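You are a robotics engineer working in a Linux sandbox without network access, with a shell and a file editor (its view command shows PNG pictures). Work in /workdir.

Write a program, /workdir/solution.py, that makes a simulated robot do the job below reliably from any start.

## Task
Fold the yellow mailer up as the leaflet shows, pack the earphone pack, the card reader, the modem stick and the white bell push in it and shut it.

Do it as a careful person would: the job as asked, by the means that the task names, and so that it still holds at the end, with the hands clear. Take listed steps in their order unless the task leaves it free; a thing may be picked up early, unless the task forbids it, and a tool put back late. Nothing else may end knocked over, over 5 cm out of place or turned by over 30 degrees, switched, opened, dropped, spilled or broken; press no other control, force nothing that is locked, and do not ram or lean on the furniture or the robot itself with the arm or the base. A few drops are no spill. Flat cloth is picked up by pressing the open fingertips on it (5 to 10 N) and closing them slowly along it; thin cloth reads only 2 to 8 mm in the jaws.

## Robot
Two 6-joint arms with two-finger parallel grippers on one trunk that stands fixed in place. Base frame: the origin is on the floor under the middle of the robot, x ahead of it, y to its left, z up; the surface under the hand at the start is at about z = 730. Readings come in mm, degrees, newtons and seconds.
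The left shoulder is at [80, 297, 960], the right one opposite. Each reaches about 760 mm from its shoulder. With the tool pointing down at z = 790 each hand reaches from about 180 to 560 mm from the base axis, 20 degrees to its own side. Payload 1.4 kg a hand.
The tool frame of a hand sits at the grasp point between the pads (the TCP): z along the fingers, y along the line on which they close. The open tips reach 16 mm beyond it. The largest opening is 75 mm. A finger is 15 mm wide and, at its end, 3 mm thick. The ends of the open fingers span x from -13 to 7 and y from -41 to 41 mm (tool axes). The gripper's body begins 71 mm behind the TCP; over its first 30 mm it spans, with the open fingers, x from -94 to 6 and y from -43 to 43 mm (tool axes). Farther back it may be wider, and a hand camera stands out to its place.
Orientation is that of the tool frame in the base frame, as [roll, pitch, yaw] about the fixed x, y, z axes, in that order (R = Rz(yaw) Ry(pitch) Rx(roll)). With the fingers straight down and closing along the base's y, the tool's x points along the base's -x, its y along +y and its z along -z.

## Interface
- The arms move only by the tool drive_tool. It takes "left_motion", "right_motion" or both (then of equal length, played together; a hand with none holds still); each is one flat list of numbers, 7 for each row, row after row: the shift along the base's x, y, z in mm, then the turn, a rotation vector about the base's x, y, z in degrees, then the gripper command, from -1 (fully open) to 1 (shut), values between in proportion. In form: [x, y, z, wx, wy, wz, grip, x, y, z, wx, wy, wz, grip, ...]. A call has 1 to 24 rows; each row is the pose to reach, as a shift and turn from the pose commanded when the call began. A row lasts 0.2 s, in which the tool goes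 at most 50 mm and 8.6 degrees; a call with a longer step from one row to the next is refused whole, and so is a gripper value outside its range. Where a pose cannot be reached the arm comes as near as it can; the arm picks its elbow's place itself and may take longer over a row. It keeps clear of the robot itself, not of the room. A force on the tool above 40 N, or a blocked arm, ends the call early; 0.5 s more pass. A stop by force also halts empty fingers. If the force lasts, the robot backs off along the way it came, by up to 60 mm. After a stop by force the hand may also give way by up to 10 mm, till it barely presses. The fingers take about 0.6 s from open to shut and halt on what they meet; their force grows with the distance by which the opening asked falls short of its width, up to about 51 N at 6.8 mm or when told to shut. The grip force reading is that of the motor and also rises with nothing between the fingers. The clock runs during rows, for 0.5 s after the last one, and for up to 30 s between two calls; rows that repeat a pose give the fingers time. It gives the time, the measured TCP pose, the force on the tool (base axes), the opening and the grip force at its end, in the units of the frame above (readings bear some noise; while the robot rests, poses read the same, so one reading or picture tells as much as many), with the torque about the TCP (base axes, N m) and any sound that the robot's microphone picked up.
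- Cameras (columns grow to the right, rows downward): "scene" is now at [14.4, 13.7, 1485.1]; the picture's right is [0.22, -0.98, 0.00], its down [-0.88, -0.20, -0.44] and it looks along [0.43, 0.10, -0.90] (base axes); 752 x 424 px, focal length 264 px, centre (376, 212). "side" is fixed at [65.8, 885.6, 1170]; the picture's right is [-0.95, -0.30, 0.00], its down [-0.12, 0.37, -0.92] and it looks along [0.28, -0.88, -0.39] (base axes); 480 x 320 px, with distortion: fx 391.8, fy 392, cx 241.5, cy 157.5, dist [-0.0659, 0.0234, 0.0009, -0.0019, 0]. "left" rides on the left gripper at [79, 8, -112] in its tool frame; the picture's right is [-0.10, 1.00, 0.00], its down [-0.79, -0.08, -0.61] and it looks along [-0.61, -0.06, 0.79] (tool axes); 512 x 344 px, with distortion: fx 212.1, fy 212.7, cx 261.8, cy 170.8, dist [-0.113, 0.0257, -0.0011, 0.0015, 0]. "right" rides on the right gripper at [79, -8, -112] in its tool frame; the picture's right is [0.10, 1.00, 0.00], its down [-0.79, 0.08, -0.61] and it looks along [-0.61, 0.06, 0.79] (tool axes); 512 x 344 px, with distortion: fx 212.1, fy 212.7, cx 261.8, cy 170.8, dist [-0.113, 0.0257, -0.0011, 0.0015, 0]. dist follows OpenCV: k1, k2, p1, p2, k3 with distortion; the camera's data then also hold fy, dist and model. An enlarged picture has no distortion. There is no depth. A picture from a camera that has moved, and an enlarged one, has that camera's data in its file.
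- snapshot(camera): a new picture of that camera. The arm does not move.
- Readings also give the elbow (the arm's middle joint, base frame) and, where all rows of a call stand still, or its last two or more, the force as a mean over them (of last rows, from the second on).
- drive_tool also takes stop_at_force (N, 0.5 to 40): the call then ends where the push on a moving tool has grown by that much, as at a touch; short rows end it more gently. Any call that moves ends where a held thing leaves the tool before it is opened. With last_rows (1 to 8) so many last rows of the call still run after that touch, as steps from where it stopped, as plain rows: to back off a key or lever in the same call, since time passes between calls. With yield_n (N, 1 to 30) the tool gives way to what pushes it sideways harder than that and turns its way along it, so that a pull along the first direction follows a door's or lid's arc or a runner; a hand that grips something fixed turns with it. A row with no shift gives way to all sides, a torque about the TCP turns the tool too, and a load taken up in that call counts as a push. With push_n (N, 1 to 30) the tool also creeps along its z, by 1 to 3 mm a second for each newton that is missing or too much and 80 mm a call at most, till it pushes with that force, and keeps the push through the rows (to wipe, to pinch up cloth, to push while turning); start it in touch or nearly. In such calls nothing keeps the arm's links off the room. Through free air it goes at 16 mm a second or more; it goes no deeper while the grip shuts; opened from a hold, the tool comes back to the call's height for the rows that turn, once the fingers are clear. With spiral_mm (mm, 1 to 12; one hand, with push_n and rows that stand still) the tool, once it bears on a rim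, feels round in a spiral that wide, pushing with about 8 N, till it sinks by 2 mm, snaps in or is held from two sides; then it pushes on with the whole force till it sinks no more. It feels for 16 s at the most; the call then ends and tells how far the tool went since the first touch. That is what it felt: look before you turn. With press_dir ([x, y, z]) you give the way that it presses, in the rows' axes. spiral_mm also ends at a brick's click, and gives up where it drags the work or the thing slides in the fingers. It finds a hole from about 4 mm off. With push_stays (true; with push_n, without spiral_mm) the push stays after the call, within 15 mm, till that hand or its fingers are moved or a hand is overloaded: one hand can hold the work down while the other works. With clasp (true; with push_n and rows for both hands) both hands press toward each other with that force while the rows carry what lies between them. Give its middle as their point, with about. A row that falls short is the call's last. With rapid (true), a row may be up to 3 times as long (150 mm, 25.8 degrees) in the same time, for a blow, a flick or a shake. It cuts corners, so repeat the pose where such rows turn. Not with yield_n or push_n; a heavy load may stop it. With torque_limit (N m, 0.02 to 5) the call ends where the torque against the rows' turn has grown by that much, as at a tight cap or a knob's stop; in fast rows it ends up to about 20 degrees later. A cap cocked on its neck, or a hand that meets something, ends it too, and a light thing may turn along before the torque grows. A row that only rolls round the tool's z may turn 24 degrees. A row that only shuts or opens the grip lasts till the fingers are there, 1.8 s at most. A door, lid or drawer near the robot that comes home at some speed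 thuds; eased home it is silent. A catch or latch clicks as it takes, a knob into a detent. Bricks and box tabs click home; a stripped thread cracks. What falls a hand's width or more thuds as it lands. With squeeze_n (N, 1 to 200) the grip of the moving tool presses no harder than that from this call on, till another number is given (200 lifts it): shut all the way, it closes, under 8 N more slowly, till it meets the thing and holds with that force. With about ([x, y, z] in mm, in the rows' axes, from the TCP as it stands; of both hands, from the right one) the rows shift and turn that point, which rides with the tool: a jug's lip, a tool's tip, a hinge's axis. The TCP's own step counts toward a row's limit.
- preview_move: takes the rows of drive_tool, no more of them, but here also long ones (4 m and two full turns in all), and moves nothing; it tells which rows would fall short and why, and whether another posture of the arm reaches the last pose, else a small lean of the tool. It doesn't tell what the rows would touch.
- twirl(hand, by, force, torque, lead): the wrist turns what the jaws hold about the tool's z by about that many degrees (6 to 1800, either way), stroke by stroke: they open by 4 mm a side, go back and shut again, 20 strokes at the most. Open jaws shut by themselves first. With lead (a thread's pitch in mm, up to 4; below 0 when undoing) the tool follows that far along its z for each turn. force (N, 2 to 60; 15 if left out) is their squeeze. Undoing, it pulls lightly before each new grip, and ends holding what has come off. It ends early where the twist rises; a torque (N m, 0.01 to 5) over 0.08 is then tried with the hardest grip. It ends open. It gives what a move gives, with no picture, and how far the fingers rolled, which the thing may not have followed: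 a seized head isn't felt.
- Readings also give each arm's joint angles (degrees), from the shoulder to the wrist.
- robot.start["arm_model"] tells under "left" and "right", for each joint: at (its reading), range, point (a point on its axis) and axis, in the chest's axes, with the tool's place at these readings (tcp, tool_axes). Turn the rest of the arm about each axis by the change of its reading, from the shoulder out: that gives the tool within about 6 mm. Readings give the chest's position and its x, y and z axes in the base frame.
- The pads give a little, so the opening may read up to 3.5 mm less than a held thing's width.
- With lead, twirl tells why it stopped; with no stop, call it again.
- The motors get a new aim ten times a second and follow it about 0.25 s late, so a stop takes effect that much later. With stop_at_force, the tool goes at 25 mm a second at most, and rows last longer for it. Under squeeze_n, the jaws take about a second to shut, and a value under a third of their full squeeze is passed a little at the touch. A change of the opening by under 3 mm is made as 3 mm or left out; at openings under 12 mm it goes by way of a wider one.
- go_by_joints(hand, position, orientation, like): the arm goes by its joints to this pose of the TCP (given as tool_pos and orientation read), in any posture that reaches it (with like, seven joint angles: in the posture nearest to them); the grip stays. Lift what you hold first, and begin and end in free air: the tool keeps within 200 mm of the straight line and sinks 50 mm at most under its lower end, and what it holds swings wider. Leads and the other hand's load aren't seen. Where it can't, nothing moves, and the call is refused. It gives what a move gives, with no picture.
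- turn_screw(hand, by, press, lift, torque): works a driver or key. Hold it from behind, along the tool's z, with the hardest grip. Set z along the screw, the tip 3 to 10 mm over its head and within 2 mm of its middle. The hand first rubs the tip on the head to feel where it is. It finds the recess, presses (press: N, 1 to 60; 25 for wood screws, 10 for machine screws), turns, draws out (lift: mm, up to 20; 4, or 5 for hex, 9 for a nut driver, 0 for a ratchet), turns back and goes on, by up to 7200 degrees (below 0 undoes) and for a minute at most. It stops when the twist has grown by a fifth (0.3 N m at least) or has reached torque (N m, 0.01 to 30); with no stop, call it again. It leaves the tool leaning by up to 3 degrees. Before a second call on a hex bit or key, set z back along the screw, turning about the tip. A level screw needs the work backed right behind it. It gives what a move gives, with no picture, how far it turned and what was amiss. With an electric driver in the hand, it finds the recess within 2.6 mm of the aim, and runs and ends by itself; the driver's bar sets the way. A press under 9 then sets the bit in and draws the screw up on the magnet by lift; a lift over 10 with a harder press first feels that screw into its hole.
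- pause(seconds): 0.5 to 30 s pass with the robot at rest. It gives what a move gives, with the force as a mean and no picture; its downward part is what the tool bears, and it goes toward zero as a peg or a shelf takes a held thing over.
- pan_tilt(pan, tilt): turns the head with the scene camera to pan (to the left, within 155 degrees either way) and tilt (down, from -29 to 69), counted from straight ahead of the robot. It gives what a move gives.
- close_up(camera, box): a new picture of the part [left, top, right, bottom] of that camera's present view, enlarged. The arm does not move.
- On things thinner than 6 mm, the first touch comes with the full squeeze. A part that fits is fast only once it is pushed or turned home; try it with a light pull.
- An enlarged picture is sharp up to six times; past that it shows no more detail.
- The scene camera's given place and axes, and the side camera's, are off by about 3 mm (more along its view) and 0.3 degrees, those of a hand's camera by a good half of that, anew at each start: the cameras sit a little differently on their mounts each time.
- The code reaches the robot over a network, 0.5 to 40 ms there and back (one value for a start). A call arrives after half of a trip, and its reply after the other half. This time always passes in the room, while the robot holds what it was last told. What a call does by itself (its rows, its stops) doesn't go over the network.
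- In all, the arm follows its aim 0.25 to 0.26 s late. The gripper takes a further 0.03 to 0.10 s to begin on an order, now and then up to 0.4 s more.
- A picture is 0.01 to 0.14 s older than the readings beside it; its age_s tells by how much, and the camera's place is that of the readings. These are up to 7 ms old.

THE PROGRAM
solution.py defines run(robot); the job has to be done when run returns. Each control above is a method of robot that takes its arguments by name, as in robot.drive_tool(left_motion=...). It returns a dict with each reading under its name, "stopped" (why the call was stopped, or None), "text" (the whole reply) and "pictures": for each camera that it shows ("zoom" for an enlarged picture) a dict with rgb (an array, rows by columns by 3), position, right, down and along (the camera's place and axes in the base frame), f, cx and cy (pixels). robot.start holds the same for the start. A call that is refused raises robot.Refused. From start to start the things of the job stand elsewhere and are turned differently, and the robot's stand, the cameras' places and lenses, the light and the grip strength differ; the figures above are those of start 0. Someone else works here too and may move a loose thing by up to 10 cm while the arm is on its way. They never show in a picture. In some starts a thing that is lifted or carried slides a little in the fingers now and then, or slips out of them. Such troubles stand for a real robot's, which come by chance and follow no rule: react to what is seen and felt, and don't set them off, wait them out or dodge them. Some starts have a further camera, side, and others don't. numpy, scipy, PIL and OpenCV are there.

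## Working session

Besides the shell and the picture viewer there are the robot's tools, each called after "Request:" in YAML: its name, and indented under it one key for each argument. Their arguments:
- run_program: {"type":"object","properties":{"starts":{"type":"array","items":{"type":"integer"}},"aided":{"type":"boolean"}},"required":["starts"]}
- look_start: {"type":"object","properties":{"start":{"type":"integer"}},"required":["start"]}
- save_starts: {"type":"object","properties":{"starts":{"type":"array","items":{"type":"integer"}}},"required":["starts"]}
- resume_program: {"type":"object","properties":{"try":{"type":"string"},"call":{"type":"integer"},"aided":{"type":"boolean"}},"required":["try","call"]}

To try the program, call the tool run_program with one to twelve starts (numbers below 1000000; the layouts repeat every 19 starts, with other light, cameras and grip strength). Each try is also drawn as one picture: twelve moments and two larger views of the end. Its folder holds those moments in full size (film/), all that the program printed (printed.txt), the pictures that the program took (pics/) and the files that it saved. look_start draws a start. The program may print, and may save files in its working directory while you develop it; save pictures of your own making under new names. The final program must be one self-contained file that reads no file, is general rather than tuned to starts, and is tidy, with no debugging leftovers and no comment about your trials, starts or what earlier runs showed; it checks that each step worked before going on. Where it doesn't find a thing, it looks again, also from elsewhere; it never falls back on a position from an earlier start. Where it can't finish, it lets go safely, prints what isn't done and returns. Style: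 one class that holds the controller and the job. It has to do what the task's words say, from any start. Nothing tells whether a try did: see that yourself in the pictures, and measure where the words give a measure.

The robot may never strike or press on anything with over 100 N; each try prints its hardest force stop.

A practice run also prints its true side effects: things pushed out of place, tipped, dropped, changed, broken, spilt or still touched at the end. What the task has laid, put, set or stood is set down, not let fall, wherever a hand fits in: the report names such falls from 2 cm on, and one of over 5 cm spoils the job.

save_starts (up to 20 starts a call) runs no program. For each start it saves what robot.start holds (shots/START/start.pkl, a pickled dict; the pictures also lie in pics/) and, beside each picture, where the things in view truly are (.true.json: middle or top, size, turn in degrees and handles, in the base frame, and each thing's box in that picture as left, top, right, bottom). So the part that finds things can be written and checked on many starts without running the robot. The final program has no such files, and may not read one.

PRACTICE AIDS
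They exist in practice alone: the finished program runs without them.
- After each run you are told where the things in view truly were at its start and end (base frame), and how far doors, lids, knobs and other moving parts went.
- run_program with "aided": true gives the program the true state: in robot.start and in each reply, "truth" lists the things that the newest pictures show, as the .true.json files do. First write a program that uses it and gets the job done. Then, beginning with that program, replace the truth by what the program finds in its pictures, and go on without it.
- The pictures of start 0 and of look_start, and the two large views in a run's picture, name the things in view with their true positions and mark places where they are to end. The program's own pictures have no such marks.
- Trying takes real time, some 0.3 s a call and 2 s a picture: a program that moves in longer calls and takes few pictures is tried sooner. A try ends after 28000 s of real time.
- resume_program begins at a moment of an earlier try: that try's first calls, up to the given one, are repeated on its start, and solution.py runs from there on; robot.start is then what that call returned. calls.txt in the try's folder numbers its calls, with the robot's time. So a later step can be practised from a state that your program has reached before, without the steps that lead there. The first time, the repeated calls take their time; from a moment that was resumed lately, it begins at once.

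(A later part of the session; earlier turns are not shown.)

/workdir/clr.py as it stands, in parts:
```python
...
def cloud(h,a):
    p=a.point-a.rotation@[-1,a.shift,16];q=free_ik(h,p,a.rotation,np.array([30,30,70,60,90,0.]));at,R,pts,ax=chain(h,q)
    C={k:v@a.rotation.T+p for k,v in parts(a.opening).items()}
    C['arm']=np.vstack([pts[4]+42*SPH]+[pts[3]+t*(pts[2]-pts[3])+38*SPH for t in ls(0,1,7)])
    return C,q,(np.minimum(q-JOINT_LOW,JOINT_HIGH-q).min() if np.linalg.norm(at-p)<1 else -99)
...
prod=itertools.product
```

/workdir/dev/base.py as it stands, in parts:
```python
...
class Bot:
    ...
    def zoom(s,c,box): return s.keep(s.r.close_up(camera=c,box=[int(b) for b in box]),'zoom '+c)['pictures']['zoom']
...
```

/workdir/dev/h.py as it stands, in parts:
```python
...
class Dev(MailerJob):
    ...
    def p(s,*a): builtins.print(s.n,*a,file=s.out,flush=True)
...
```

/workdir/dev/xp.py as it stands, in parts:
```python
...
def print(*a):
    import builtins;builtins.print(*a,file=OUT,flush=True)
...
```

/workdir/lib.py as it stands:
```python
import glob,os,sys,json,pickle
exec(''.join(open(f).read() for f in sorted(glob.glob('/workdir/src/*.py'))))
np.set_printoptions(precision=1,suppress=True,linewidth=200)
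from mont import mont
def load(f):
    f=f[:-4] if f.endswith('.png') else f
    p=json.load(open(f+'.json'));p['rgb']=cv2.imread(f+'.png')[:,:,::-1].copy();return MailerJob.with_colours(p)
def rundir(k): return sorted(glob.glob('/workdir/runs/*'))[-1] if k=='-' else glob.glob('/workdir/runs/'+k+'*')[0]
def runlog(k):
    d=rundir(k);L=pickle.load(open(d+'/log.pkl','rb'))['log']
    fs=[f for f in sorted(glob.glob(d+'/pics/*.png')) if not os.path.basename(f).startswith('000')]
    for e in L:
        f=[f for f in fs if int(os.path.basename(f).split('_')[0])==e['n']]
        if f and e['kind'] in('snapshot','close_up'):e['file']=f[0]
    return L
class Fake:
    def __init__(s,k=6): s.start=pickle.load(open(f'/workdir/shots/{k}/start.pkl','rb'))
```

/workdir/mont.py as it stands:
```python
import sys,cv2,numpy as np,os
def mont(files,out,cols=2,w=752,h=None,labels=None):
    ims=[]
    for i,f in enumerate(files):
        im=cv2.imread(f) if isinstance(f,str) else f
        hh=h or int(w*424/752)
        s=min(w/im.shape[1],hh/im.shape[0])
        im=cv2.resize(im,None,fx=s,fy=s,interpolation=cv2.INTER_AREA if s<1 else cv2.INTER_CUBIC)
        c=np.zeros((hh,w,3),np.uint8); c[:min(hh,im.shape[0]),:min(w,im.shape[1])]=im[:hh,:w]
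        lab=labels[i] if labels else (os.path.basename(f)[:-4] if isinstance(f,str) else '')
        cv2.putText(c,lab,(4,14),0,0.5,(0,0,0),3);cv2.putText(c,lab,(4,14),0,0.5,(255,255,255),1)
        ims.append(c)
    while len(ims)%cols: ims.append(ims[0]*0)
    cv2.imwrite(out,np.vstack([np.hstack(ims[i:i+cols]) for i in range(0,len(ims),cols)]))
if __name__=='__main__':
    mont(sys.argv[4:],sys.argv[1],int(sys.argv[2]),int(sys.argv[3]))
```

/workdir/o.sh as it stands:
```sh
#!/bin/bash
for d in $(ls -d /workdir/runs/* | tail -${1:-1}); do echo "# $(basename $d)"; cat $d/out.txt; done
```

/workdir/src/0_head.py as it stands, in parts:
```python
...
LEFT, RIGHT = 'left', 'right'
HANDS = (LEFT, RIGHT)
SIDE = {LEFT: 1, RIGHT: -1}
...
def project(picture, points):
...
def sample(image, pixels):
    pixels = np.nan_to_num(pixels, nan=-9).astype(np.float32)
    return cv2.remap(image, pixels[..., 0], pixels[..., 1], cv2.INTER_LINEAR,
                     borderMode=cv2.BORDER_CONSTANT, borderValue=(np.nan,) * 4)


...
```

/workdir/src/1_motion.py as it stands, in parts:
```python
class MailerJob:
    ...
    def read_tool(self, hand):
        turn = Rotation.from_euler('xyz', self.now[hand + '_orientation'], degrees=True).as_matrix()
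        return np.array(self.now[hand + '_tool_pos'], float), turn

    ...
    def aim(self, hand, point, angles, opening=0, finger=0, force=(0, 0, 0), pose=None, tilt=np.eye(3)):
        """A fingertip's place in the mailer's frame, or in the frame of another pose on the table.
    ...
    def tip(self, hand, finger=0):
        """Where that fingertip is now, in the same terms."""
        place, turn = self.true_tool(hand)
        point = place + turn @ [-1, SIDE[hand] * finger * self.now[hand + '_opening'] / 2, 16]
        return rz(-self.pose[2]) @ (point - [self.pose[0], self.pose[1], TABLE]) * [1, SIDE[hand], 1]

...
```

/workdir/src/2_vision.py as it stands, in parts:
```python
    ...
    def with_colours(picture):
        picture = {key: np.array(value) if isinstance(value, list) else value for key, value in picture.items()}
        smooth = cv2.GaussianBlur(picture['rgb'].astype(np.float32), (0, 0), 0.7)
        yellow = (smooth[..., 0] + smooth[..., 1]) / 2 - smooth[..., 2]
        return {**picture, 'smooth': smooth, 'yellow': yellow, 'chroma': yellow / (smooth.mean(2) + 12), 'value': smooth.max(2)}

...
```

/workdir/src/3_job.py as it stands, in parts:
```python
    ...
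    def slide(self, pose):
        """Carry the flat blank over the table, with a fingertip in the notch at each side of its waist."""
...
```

```bash
cd /workdir && ./o.sh 2 | cut -c1-160; python3 - <<'E'
from mont import mont
import glob
fs=[]
for d in sorted(glob.glob('/workdir/runs/*'))[-2:]:
    z=sorted(glob.glob(d+'/pics/*zoom.png'));fs+=[z[1],z[-2],z[-1]]
mont(fs,'/workdir/v/a.png',3,500,285)
E
```

```text
# 058_start17
32 look [304.1 -36.2  -0.1] 
32 == cal t=26 M[308, -35, 731],0,t0 
36 slide l [135.5 134.   -1.6] F [-2 10  9] o0 M[308, -35, 731],0,t0 
36 slide r [133.1 134.1   4. ] F [8 8 9] o0 M[308, -35, 731],0,t0 
37 slide l [128.5 119.7   4.8] F [-5  2  6] o0 M[310, -9, 732],-21,t0 
37 slide r [145.3 108.3   4.5] F [7 2 8] o0 M[310, -9, 732],-21,t0 
41 settled l [130.5 115.    5. ] F [-5  5  8] o0 M[309, -6, 732],-22,t0 
41 settled r [140.7 109.2   4.5] F [ 9  4 12] o0 M[309, -6, 732],-22,t0 
44 look [303.1  -5.2 -23.1] 
48 slide l [136.4 132.3  -0.6] F [13  8  5] o0 M[307, -4, 732],-23,t0 
48 slide r [134.7 135.8   3.4] F [ 0 13 15] o0 M[307, -4, 732],-23,t0 
49 slide l [118.  125.4   1.6] F [-9 -1  7] o0 M[307, -4, 732],-23,t0 
49 slide r [151.7 141.3   4.2] F [10  7 15] o0 M[307, -4, 732],-23,t0 
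53 settled l [139.6 111.8   1.7] F [-4  1 10] o0 M[328, 22, 732],-37,t0 
53 settled r [125.4 106.8   5.6] F [-3 -1  6] o0 M[328, 22, 732],-37,t0 
56 look [320.1  19.8 -36.1] 
60 slide l [137.4 130.6   1.9] F [7 8 8] o0 M[324, 21, 732],-36,t0 
60 slide r [133.  137.8   3.6] F [ 1 15 17] o0 M[324, 21, 732],-36,t0 
61 slide l [135.6 130.8   2.9] F [-3 -1  4] o0 M[324, 21, 732],-36,t0 
61 slide r [124.8 145.3   3.1] F [-4 11 16] o0 M[324, 21, 732],-36,t0 
65 settled l [135.3 124.7   2.2] F [-4  6  9] o0 M[325, 24, 732],-34,t0 
65 settled r [147.6  92.7   5.4] F [ 1 -5  6] o0 M[325, 24, 732],-34,t0 
68 look [315.1  21.8 -35.1] 
68 == slid t=79 M[319, 23, 732],-35,t0 
71 hold r [110.   27.7   7.6] F [ 0  5 24] o0 M[320, 24, 732],-35,t0 
74 pushed 11 l [-122.3   79.5    3.2] F [-8  1 -2] o67 M[320, 24, 732],-35,t1 
75 lift l [-116.2   80.1   46.7] F [-14   1   1] o67 M[321, 23, 746],-35,t13 ba=13 fr=5
76 up l [-39.1  78.1 105.8] F [-7  1  0] o66 M[320, 25, 732],-35,t1 
79 pushed 13 l [-121.4   80.6    4. ] F [-5  0 -3] o67 M[320, 25, 733],-35,t1 ba=1
80 lift l [-114.2   81.4   49.3] F [-13   0   1] o65 M[322, 24, 747],-36,t15 ba=14 fr=4
81 up l [-78.3  81.2 117. ] F [-13   1   1] o64 M[330, 19, 767],-36,t35 ba=34 fr=14
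82 off l [-127.8   80.7   48.2] F [ 5  1 -2] o64 M[324, 24, 750],-36,t17 ba=17 fr=3
83 hook l [-117.1   76.3    9.9] F [-3  2 -6] o45 M[322, 25, 739],-36,t7 ba=6 rou=1
84 swung l [ 44.5  72.3 158.7] F [-10  -1  -2] o45 M[323, 25, 743],-36,t10 ba=10 rto=-1
88 alone l [ 46.7  65.7 156.3] F [2 0 0] o0 M[323, 25, 743],-36,t10 ba=10 fr=21
89 down l [-65.7  64.6  31.6] F [0 0 3] o0 M[323, 25, 743],-36,t10 ba=10 fr=21 rfea=-5 rto=-1
90 carried l [-60.   65.2  34.5] F [1 1 0] o0 M[323, 25, 743],-36,t10 ba=10 fr=21 rfea=-5 rto=-1
91 tilted l [-47.9  68.6  25. ] F [-4  2  2] o0 M[323, 25, 743],-36,t10 ba=10 fr=21 rfea=-5
96 look [318.1  24.8 -36.1] back=10 front=21 right front ear=-5
96 == started t=138 M[322, 26, 733],-36,t2 fr=21
96 end t=138 real=167
# 058_start7
32 look [240.  -50.1 -24.4] 
32 == cal t=27 M[236, -48, 731],-25,t0 
36 slide l [134.7 130.2   0.4] F [8 7 8] o0 M[236, -48, 731],-25,t0 
36 slide r [133.9 135.2   4.9] F [ 2 15 22] o0 M[236, -48, 731],-25,t0 
37 slide l [111.9 100.4   0.8] F [-6 -4  7] o0 M[236, -48, 731],-25,t0 
37 slide r [124.6 212.8   3.6] F [ 4 23 28] o0 M[236, -48, 731],-25,t0 
41 settled l [141.7 132.    2.1] F [-7  5  8] o0 M[262, -24, 732],-10,t0 
41 settled r [140.6  89.3   6.3] F [ 1 -6  8] o0 M[262, -24, 732],-10,t0 
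44 look [254.  -34.1  -6.4] 
48 slide l [137.4 133.7   0.1] F [ 4 10  9] o0 M[250, -32, 732],-7,t0 
48 slide r [136.8 135.6   4.8] F [ 5 11 16] o0 M[250, -32, 732],-7,t0 
49 slide l [ 91.2 112.7   1.5] F [-6  1  6] o0 M[263, -37, 732],-13,t0 
49 slide r [150.3 135.7   5.2] F [ 8  8 14] o0 M[263, -37, 732],-13,t0 
53 settled l [150.6 122.5   4.8] F [3 1 9] o0 M[316, 27, 732],-35,t0 
53 settled r [122.7 110.6   4.8] F [-2  0  6] o0 M[316, 27, 732],-35,t0 
56 look [319.   24.9 -33.4] 
60 slide l [129.1 123.    0.8] F [13 10  5] o0 M[311, 23, 732],-34,t0 
60 slide r [134.9 135.7   4.7] F [ 2 14 18] o0 M[311, 23, 732],-34,t0 
61 slide l [124.7 127.6   2.3] F [0 3 5] o0 M[311, 23, 732],-34,t0 
61 slide r [129.8 135.4   4. ] F [-4  7 16] o0 M[311, 23, 732],-34,t0 
65 settled l [136.1 111.4   1.6] F [ 0 -1  8] o0 M[312, 20, 732],-36,t0 
65 settled r [130.2 133.2   5. ] F [-2 11 11] o0 M[312, 20, 732],-36,t0 
68 look [316.   17.9 -35.4] 
68 == slid t=81 M[312, 20, 732],-36,t0 
71 hold r [109.4  27.3   7.7] F [ 1  4 26] o0 M[313, 20, 732],-36,t0 
74 pushed 11 l [-120.5   81.9    2.1] F [-10   1  -2] o67 M[313, 20, 732],-36,t0 
75 lift l [-114.5   81.7   46.3] F [-10   0  -2] o66 M[314, 20, 745],-36,t13 ba=12 fr=5
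76 up l [-38.1  78.3 104.9] F [-6  0  0] o66 M[313, 21, 732],-36,t0 
78 STOP None ["row 1 (row 1: the arm would meet the robot's body; short by 3.0 mm and 0.0 degrees)"]
78 UNFINISHED stop
78 end t=102 real=111
```

View /workdir/v/a.png

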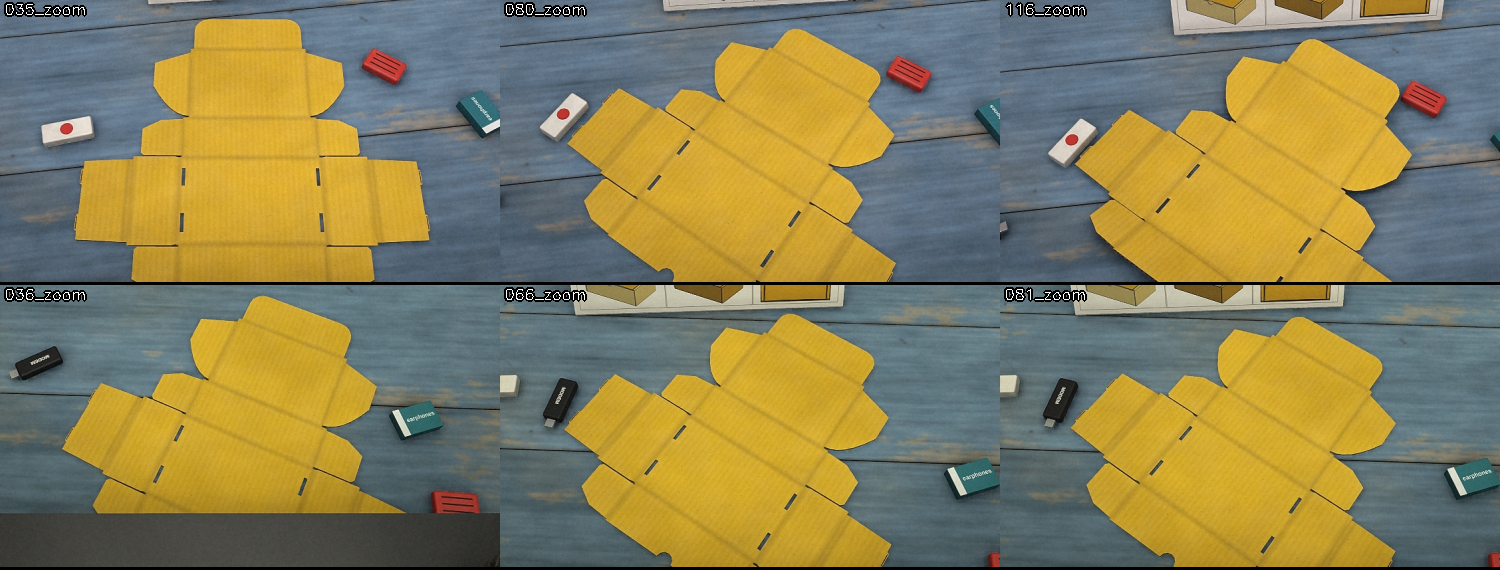

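```bash
cd /workdir
cat > t2.py <<'E'
from lib import *
J=MailerJob(Fake())
for k,ns in(('029_start7',range(40,51)),('029_start17',range(33,51))):
  print(k)
  for e in runlog(k):
    if e['n'] in ns and e['kind']=='drive_tool':
        J.now=e['now'];J.arm=e['arm'];J.pose=np.zeros(3)
        t=[J.tip(h)*[1,SIDE[h],1] for h in HANDS]
        if t[0][2]<12:print(e['n'],t[0],np.round(e['now']['left_contact_force']),t[1],np.round(e['now']['right_contact_force']),[(x['centre'][:2],x['yaw']+90) for x in e['truth'] or [] if x['name']=='yellow mailer'])
E
python3 t2.py; grep -h "hold [lr]" runs/02[6-9]*/out.txt runs/03[01]*/out.txt | cut -c1-75 | sort -u | head -30
```

```text
029_start7
41 [431.5  84.3   6.2] [2. 1. 3.] [ 328.3 -136.9    9.3] [-2. -2. 10.] [([290.0, 14.0], -25.0)]
42 [430.9  85.1   5. ] [ 4. -1.  8.] [ 327.8 -137.4    8.9] [-2. -1. 13.] [([290.0, 14.0], -25.0)]
43 [492.7  63.2   3.6] [-11.   4.   5.] [ 347.7 -125.9    9.8] [-5. -5.  7.] [([308.0, 21.0], -30.0)]
48 [455.1  81.4   6.5] [ 2. -0.  2.] [ 330.7 -134.9    9.4] [ 2. -2. 10.] [([308.0, 21.0], -30.0)]
49 [455.1  82.8   5.5] [ 3. -1.  6.] [ 330.2 -135.2    9. ] [ 1. -1. 13.] [([308.0, 21.0], -30.0)]
50 [493.5  60.7   7.3] [0. 1. 2.] [ 347.7 -127.6   10.2] [-4. -3.  2.] [([317.0, 21.0], -32.0)]
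029_start17
34 [340.2  86.9   4.7] [ 2. -1.  6.] [ 334.8 -160.     8. ] [-2. -0.  9.] [([308.0, -35.0], 0.0)]
35 [339.8  87.7   3.9] [ 2. -0.  7.] [ 334.9 -161.2    7.8] [-1. -1. 13.] [([308.0, -35.0], 0.0)]
36 [454.7 102.    4.7] [-8.  1.  2.] [276.  -80.6   8.7] [-1. -5.  6.] [([315.0, 17.0], -20.0)]
41 [385.9 119.2   4.5] [-0.  0.  4.] [ 302.  -113.3    8.1] [ 1. -1.  8.] [([315.0, 17.0], -20.0)]
42 [385.4 120.    3.6] [ 1. -0.  7.] [ 301.7 -113.9    7.9] [ 2. -0. 11.] [([315.0, 17.0], -20.0)]
43 [448.5  93.2   5. ] [-7.  4.  2.] [285.9 -96.3   8.7] [ 3. -2.  6.] [([313.0, 31.0], -25.0)]
48 [392.  127.9   4.5] [-3.  1.  4.] [288.4 -97.2   8.3] [-0. -2.  9.] [([312.0, 31.0], -25.0)]
49 [391.4 128.2   3.8] [ 1. -1.  7.] [288. -98.   8.] [ 1. -0. 12.] [([312.0, 31.0], -25.0)]
50 [445.3  91.7   4.8] [-9.  5.  5.] [ 289.8 -100.3    8.1] [-0.  1.  6.] [([315.0, 31.0], -26.0)]
42 hold l [109.5  26.2   3. ] F [ 1  0 21] o0 M[371, -17, 732],18,t0 
49 hold r [109.   26.5   3.5] F [ 0  3 22] o0 M[361, 21, 732],-12,t0 
50 hold r [106.9  33.1   3. ] F [ 1  2 27] o0 M[332, 23, 732],-40,t0 
56 hold r [109.4  27.4   8. ] F [ 1  3 25] o0 M[309, 19, 732],-30,t0 
56 hold r [110.1  25.    7.2] F [ 1  2 24] o0 M[315, 31, 732],-26,t0 
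57 hold r [108.6  32.7   2.5] F [ 2  2 26] o0 M[317, 24, 732],-25,t0 
65 hold l [19.1 62.6  3.9] F [ 2  2 22] o0 M[359, -3, 731],-1,t0 ba=35 fr=5
72 hold r [17.4 63.3  4.2] F [-1  2 24] o0 M[349, 5, 731],1,t0 ba=35 fr=59
76 hold l [ -3.6 196.    4.8] F [-2  3 26] o75 M[359, -3, 732],-1,t0 ba=34 
81 hold r [20.5 59.9  7.4] F [-1  6 23] o0 M[318, 32, 731],-25,t0 
81 hold r [21.9 61.2  5.8] F [-2  5 27] o0 M[313, 21, 731],-30,t0 
83 hold r [ -4.5 196.2   4.9] F [-1  1 23] o75 M[349, 5, 732],1,t0 ba=35 fr
93 hold r [ 17.7 269.2 103.8] F [3 0 1] o75 M[318, 33, 731],-25,t0 
93 hold r [ 40.1 282.5 114.6] F [4 1 2] o75 M[313, 21, 731],-30,t0 
```

```bash
cd /workdir && cat > t2.py <<'E'
from lib import *
rows=[]
for k,run in((6,'029_start6'),(7,'058_start7'),(12,'029_start12'),(17,'058_start17')):
    J=MailerJob(Fake(k));m=pickle.load(open(rundir(run)+'/log.pkl','rb'))['marks']['cal'];row=[]
    for h in HANDS:
        pic=J.with_colours(J.now['pictures'][h]);p,R=J.read_tool(h)
        print(k,h,'cam',R.T@(pic['position']-p),'f%.0f'%pic['f'],pic['rgb'].shape[1],'fit',m['arm'][h])
        for sgn in(-1,1):
            P=np.array([[x,sgn*y,16] for x in(-7,6) for y in(37.5,40.5)]);px=project(pic,p+P@R.T);c=px.mean(0).round().astype(int)
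            im=cv2.resize(pic['rgb'][c[1]-14:c[1]+22,c[0]-18:c[0]+18],None,fx=6,fy=6,interpolation=cv2.INTER_CUBIC)
            for q in px:cv2.circle(im,tuple(((q-c+[18.5,14.5])*6).astype(int).tolist()),2,(255,0,0),-1)
            for q in project(pic,p+(P-m['arm'][h][9:12])@R.T):cv2.circle(im,tuple(((q-c+[18.5,14.5])*6).astype(int).tolist()),2,(0,255,0),-1)
            row.append(im)
    rows.append(np.hstack(row))
cv2.imwrite('v/a.png',np.vstack([np.hstack(rows[:2]),np.hstack(rows[2:])])[:,:,::-1])
E
python3 t2.py
```

```text
6 left cam [  78.5    7.7 -111.4] f212 512 fit [ 0.3  0.1  0.7 -2.7  0.  -0.9 -3.4 -0.5  1.4  2.8 -0.9 -3.5  0.3 -0.6 -0. ]
6 right cam [  80.    -7.7 -112.3] f212 512 fit [-0.5  0.3  0.8  1.2 -0.2 -0.6 11.5  1.4  0.5 -2.1  1.1  0.2 -0.2 -0.7 -0. ]
7 left cam [  78.6    7.5 -111.4] f212 512 fit [ 0.4  0.3  0.6  0.9  0.8 -1.8 11.2 -3.4 -0.5 -0.6  1.1 -1.2  0.3 -0.6 -0. ]
7 right cam [  80.4   -7.8 -111.9] f212 512 fit [-0.2  0.1  0.9 -1.6 -0.7  2.   3.4 -3.5  2.8  0.4  0.4 -4.5 -0.3 -0.4 -0. ]
12 left cam [  78.6    7.5 -111.3] f212 512 fit [ 0.2  0.1  0.6  1.3  2.3  0.8  1.9 -3.  -0.7 -2.3 -0.4  0.  -0.  -0.4 -0. ]
12 right cam [  80.    -7.9 -112.2] f212 512 fit [  0.2   0.1   0.9  -3.3  -1.3   1.6 -12.7  -4.3   2.7  -1.7   2.4  -1.6  -0.1  -0.6   0. ]
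17 left cam [  78.4    7.4 -111.5] f212 512 fit [-0.4  0.3  0.9  1.7 -0.2 -3.4  7.1 -6.  -0.2  0.3  0.5  0.3  0.4 -0.7  0. ]
17 right cam [  80.1   -8.3 -112.3] f212 512 fit [ 0.3  0.5  0.6 -2.9 -0.1  1.  -9.9 -2.9  1.7  1.4 -0.2 -3.6 -0.1 -0.8  0. ]
```

View /workdir/v/a.png

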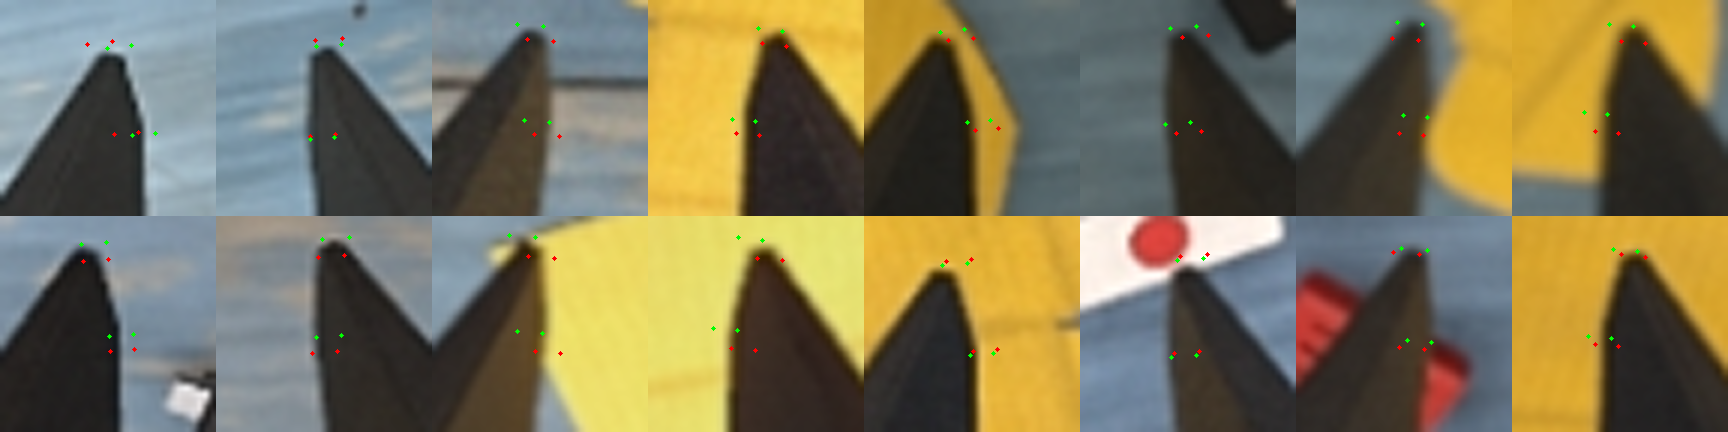

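```bash
cd /workdir && cat > t2.py <<'E'
from lib import *
def fingertip(light,at):
    steps=np.arange(-9,12,.1);patch=sample(light,at+np.stack(np.meshgrid(steps-1.5,steps),-1))
    dark=patch<(np.percentile(patch,5)+np.percentile(patch,70))/2
    top=np.argmax(np.cumprod((dark.sum(1)>20)[::-1])[::-1])
    return at+[(steps-1.5)[np.nonzero(dark[top:top+25])[1]].mean(),steps[top]],np.percentile(patch,[5,50,95])
def est(pic,light,p,R,o):
    tips=np.array([[-7,-o/2-1.5,16],[-7,o/2+1.5,16]]);px=lambda d:project(pic,p+(tips-d)@R.T)
    S=[fingertip(light,a) for a in px(0)];ok=all(s[1][1]-s[1][0]>.7*(s[1][2]-s[1][0]) for s in S)
    Jm=np.stack([(px(e)-px(0)).ravel() for e in np.eye(3)],1);r=(np.array([s[0] for s in S])-px(0)).ravel()
    x=np.linalg.lstsq(Jm,r,rcond=None)[0];return x,r,ok
D={h:[] for h in HANDS}
for k in range(19):
    J=MailerJob(Fake(k))
    for h in HANDS:
        pic=J.with_colours(J.now['pictures'][h])
        try:x,r,ok=est(pic,pic['value'],*J.read_tool(h),75)
        except Exception:continue
        if ok:D[h].append(x)
        if k in(6,7,12,17):print(k,h,x,ok)
for h in HANDS:print(h,len(D[h]),np.mean(D[h],0),np.std(D[h],0))
for run in('045','058_start7','058_start17'):
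    d=rundir(run);J=MailerJob(Fake(int(d.split('start')[1])))
    for h in HANDS:
        P=[load(f) for f in sorted(glob.glob(d+f'/pics/*{h}.png'))[:9]];pic=J.with_colours(J.now['pictures'][h])
        print(run,h,est(pic,np.max([p['value'] for p in P],0),*J.read_tool(h),75)[:2],est(pic,np.mean([p['value'] for p in P],0),*J.read_tool(h),75)[0])
E
python3 t2.py 2>&1 | grep -v Warn
```

```text
  return _methods._mean(a, axis=axis, dtype=dtype,
  ret = ret.dtype.type(ret / rcount)
  ret = _var(a, axis=axis, dtype=dtype, out=out, ddof=ddof,
  arrmean = um.true_divide(arrmean, div, out=arrmean,
  ret = ret.dtype.type(ret / rcount)
6 left [-10.4  -0.6   3.8] False
6 right [-11.8  -0.1   5.4] False
7 left [-13.5   0.8   8. ] False
7 right [-12.6   0.4   6.6] False
12 left [-13.8  -0.5   8.7] False
12 right [-13.8   1.5   8.5] False
17 left [-12.7   0.8   6.9] False
17 right [-12.6   0.3   6.7] False
left 0 nan nan
right 0 nan nan
045 left (array([ 2. , -2. , 10.5]), array([ 0.6, 10.6,  5.7,  9.7])) [-4.2 -3.5  6.9]
Traceback (most recent call last):
  File "/workdir/t2.py", line 26, in <module>
    print(run,h,est(pic,np.max([p['value'] for p in P],0),*J.read_tool(h),75)[:2],est(pic,np.mean([p['value'] for p in P],0),*J.read_tool(h),75)[0])
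                        ~~~~~~^^^^^^^^^^^^^^^^^^^^^^^^^^^
ValueError: zero-size array to reduction operation maximum which has no identity
```

```bash
cd /workdir && sed -i 's/\[\[-7,-o\/2-1.5,16\],\[-7,o\/2+1.5,16\]\]/[[6,-o\/2-1.5,16],[6,o\/2+1.5,16]]/; s/for run in(.045.,/for run in(/' t2.py && python3 t2.py 2>&1 | grep -v Warn
```

```text
6 left [ 2.2 -0.3 -1.3] True
6 right [-2.3  0.7  2.2] True
7 left [-9.1 -1.9 10.1] False
7 right [-0.9 -0.4 -1.9] False
12 left [-3.   0.2  2.6] True
12 right [-3.   1.7  1.7] False
17 left [-4.3 -1.   9.4] True
17 right [ 0.1 -0.5 -0.5] True
left 15 [ 0.3 -0.4  1.1] [2.2 0.8 2.8]
right 16 [-0.9  0.   1.5] [1.9 0.9 1.8]
058_start7 left (array([-1.6,  1.7,  2.6]), array([-3.7,  0.3, -1.6, -0.1])) [-1.7  1.7  2.5]
058_start7 right (array([-0.9, -0.3, -1.7]), array([ 0.9, -2.4,  0.2, -2.2])) [-0.9 -0.3 -1.7]
058_start17 left (array([-0.4,  1.4,  3.2]), array([-3. ,  2. , -0.9,  2. ])) [-0.4  1.4  3.2]
058_start17 right (array([ 0.1, -0.5, -0.6]), array([ 0.9, -0.3,  0.4, -0.1])) [ 0.1 -0.4 -0.6]
```

```bash
cd /workdir
python3 - <<'E'
from lib import *
for k,ns in(('046',(189,190,191)),('047',range(192,199))):
  for e in runlog(k):
    if e['n'] in ns and 'now' in e:print(e['n'],e['kind'],e['now']['left_tool_pos'],e['now']['left_contact_force'],e['now']['right_tool_pos'],e['now']['right_contact_force'],e['now'].get('stopped'))
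E
grep -h STOP runs/*/out.txt | cut -d' ' -f3- | sed 's/[0-9.]\+/N/g' | sort | uniq -c | sort -rn | cut -c1-330 | head; cat dev/y3.py | head -12; tail -22 dev/z1.py | head -5; grep -n "def experiment" -A12 runs/053_start6/solution.py | cut -c1-220 | head -14
```

```text
189 drive_tool [367.5, 101.0, 758.2] [-0.9, 0.0, 12.5] [351.9, -81.6, 763.6] [-3.2, 0.6, 14.0] None
190 snapshot [367.5, 101.0, 758.2] [-0.9, 0.0, 12.5] [351.9, -81.6, 763.6] [-3.2, 0.6, 14.0] None
191 drive_tool [371.1, 99.6, 760.9] [1.3, -1.0, -0.5] [352.7, -86.3, 761.3] [-1.4, -1.4, 0.4] stopped in row 1 (right hand): the held thing left the tool; the commanded pose is now the measured one
192 drive_tool [368.3, 100.6, 760.0] [0.8, -0.2, -0.1] [346.2, -86.5, 750.5] [-3.9, -0.8, 21.2] None
193 snapshot [368.3, 100.6, 760.0] [0.8, -0.2, -0.1] [346.2, -86.5, 750.5] [-3.9, -0.8, 21.2] None
194 drive_tool [369.4, 98.2, 760.7] [-0.1, 0.4, 0.8] [350.4, -88.8, 758.8] [-0.8, 0.9, -5.6] None
195 drive_tool [368.8, 99.2, 760.3] [1.0, -0.8, 0.0] [354.4, -86.9, 766.0] [-1.2, 1.0, -2.1] None
196 snapshot [368.8, 99.2, 760.3] [1.0, -0.8, 0.0] [354.4, -86.9, 766.0] [-1.2, 1.0, -2.1] None
197 drive_tool [368.7, 99.2, 760.3] [0.3, -0.4, 0.6] [321.9, -89.2, 806.8] [3.9, 1.7, -3.8] None
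198 snapshot [368.7, 99.2, 760.3] [0.3, -0.4, 0.6] [321.9, -89.2, 806.8] [3.9, 1.7, -3.8] None
     58 None ["row N (row N: the arm would meet the robot's body; short by N mm and N degrees)"]
     25 None ['row N (row N: the arm would meet the other arm; short by N mm and N degrees)']
      7 stopped in row N (right hand): the force on the tool passed its limit at N N (the readings are from after the stop); the commanded pose is now the measured one []
      5 stopped in row N (left hand): the force on the tool passed its limit at N N (the readings are from after the stop); the commanded pose is now the measured one []
      4 stopped in row N (left hand): the held thing left the tool; the commanded pose is now the measured one []
      3 stopped in row N (right hand): the held thing left the tool; the commanded pose is now the measured one []
      1 None ["row N (row N: the arm can't take that pose from this posture; short by N mm and N degrees)"]
SIDEF=Fold(np.array([0,98.2,1.5]),Y,Z)
def under(s,L,ang,r,o,a=58):
    k=np.clip((ang-20)/60,0,1)
    return s.aim(L,on_flap(SIDEF,ang,r,3)[0]+(8+7*k)*X,(0,a,28+7*k),o,-1)
def rolling(s,L,beta,drag=2):
    r=np.interp(beta,[45,180],[42,52]);t=min(beta,90)
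    al=np.array([0,-sin(beta),cos(beta)]);n=np.array([0,cos(beta),sin(beta)])
    up=np.array([15,98.2-6.8*sin(t),64.8+6.8*cos(t)])+r*al+1.5*n;lo=np.array([15,100,min(48,up[2])]);d=lo-up
    return s.aim(L,up,(0,np.degrees(np.arctan2(-d[2],d[1])),35),np.linalg.norm(d),-1,np.array([0,-3.5*max(cos(beta),0),-3*sin(beta)-drag*(beta>100)]))
def experiment(s):
    s.peek=1;s.mute=('ear','wing');H,L=LEFT,RIGHT;s.strict=False
    h=s.aims[H]._replace(force=-10*Z)
        s.move({L:on_lid(s,L,lid,a,f)},speed=.5);s.st(L,'lid%d'%lid,1)
    s.mark('lid')
    s.move({L:on_lid(s,L,46,22,(-1.5,0,-3),o=55)},wait=2);s.sidecam((0,0,100),130)
    for lid,f,F in[(45,45,(0,0,-3)),(45,70,(1,0,-4)),(45,95,(1,0,-4)),(48,116,(1,0,-4)),(60,116,(1,0,-4)),(72,116,(1,0,-4))]:
        s.move({L:across(s,L,lid,f,F)},speed=.5);s.st(L,'roll%d,%d'%(lid,f),-1)
776:def experiment(s):
777-    s.peek=1;s.mute=('ear','inner','outer','top','back','front');s.strict=False
778-    for L in HANDS:
779-        R=OTHER[L];pinch_front(s,R)
780-        d=sweep(s,L,wing_fold(0,55),[(-25,42,(-90,0,60)),(60,42,(-90,0,60)),(120,42,(-60,0,60)),(170,42,(-35,0,65))],4)
781-        s.call('pause',seconds=6);s.st(L,'held');unsweep(s,L,d,4)
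782-        unpinch(s,R);s.park(*HANDS);s.cheat()
783-    s.mark('wings');s.mute+=('wing',)
784-    fold_flap(s,LEFT);s.park(LEFT);s.cheat();s.mark('flap');tuck(s,LEFT)
785-RESUME=b'gASVYwwAAAAAAAB9lCiMBHBvc2WUjBZudW1weS5fY29yZS5tdWx0aWFycmF5lIwMX3JlY29uc3RydWN0lJOUjAVudW1weZSMB25kYXJyYXmUk5RLAIWUQwFilIeUUpQoSwFLA4WUaAWMBWR0eXBllJOUjAJmOJSJiIeUUpQoSwOMATyUTk5OSv////9K/////0sAdJRiiUMYDcM
```

```bash
cd /workdir && cat > t2.py <<'E'
from clr import *
import json
J.pose=np.zeros(3)
for k in range(19):
    I={}
    for f in glob.glob(f'shots/{k}/pics/*.true.json'):
        T=json.load(open(f));T=T if isinstance(T,list) else T.get('things',T)
        for t in T:
            if t['name'] in('earphone pack','card reader','modem stick','white bell push'):I[t['name']]=t
    o=[]
    for n,t in sorted(I.items()):
        x,y,_=t['centre'];h=LEFT if y>0 else RIGHT;best=None
        yaw=(t['yaw']*SIDE[h]+90)%180-90
        for a,b,fl in sorted(prod((0,-6,6,-12,12,-20,20),(0,10,-10,20,-20,30,-30,40),(0,180,-180)),key=lambda v:abs(v[0])*5+abs(v[1])):
            if abs(yaw+fl)>170:continue
            C,q,m=cloud(h,J.aim(h,(x,abs(y),5),(yaw+fl,a,b),t['size'][1]+22))
            P=np.vstack(list(C.values()));sl=np.hypot(np.maximum(P[:,0]-165,0),np.maximum(np.abs(P[:,2]-838)-38,0)).min()-15
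            if m>4 and sl>0:best=(round(yaw+fl),a,b);break
        o.append(f"{n[0]}({x:.0f},{y:.0f})"+('' if best and best[1:]==(0,0) else str(best or yaw)))
    print(k,*o)
E
python3 t2.py
```

```text
0 c(410,-378) e(523,-226) m(354,401) w(247,320)(32, 0, -20)
1 c(473,-358) e(345,-421) m(595,179)(-70, 0, 20) w(476,193)
2 c(565,-293) e(358,-360) m(506,327) w(399,404)
3 c(558,-220) e(355,-269) m(464,338) w(566,408)(-34, 0, 10)
4 c(438,-457) e(264,-315) m(370,271) w(521,169)
5 c(185,-451)-27.0 e(518,-387) m(391,305) w(287,239)
6 c(543,-234) e(549,-370)(-3, 0, 10) m(475,277) w(624,239)(-41, 0, 20)
7 c(200,-342)-85.0 e(321,-312) m(410,236) w(465,358)
8 c(295,-327) e(411,-306) m(587,292)(-29, 0, 10) w(393,301)
9 c(554,-252) e(381,-282) m(501,260) w(260,365)(4, 0, -10)
10 c(569,-214)(40, 0, 10) e(257,-233)(45, 0, -10) m(561,332) w(293,274)
11 c(497,-76) e(459,-227) m(529,350) w(459,457)
12 c(517,-279) e(655,-254)(98, 12, -10) m(415,426) w(542,350)
13 c(541,-305) e(639,-379)(-113, 0, -30) m(498,336) w(698,233)(11, 0, 40)
14 c(362,-412) e(453,-464) m(512,214) w(391,333)
15 c(579,-275) e(651,-327)(-88, -20, 0) m(676,110)(34, 12, 40) w(494,168)
16 c(449,-277) e(562,-298)(24, 0, 10) m(435,344) w(458,445)
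17 c(516,-239) e(434,-368) m(305,356) w(408,220)
18 c(540,-300) e(531,-455) m(444,311) w(278,375)
```

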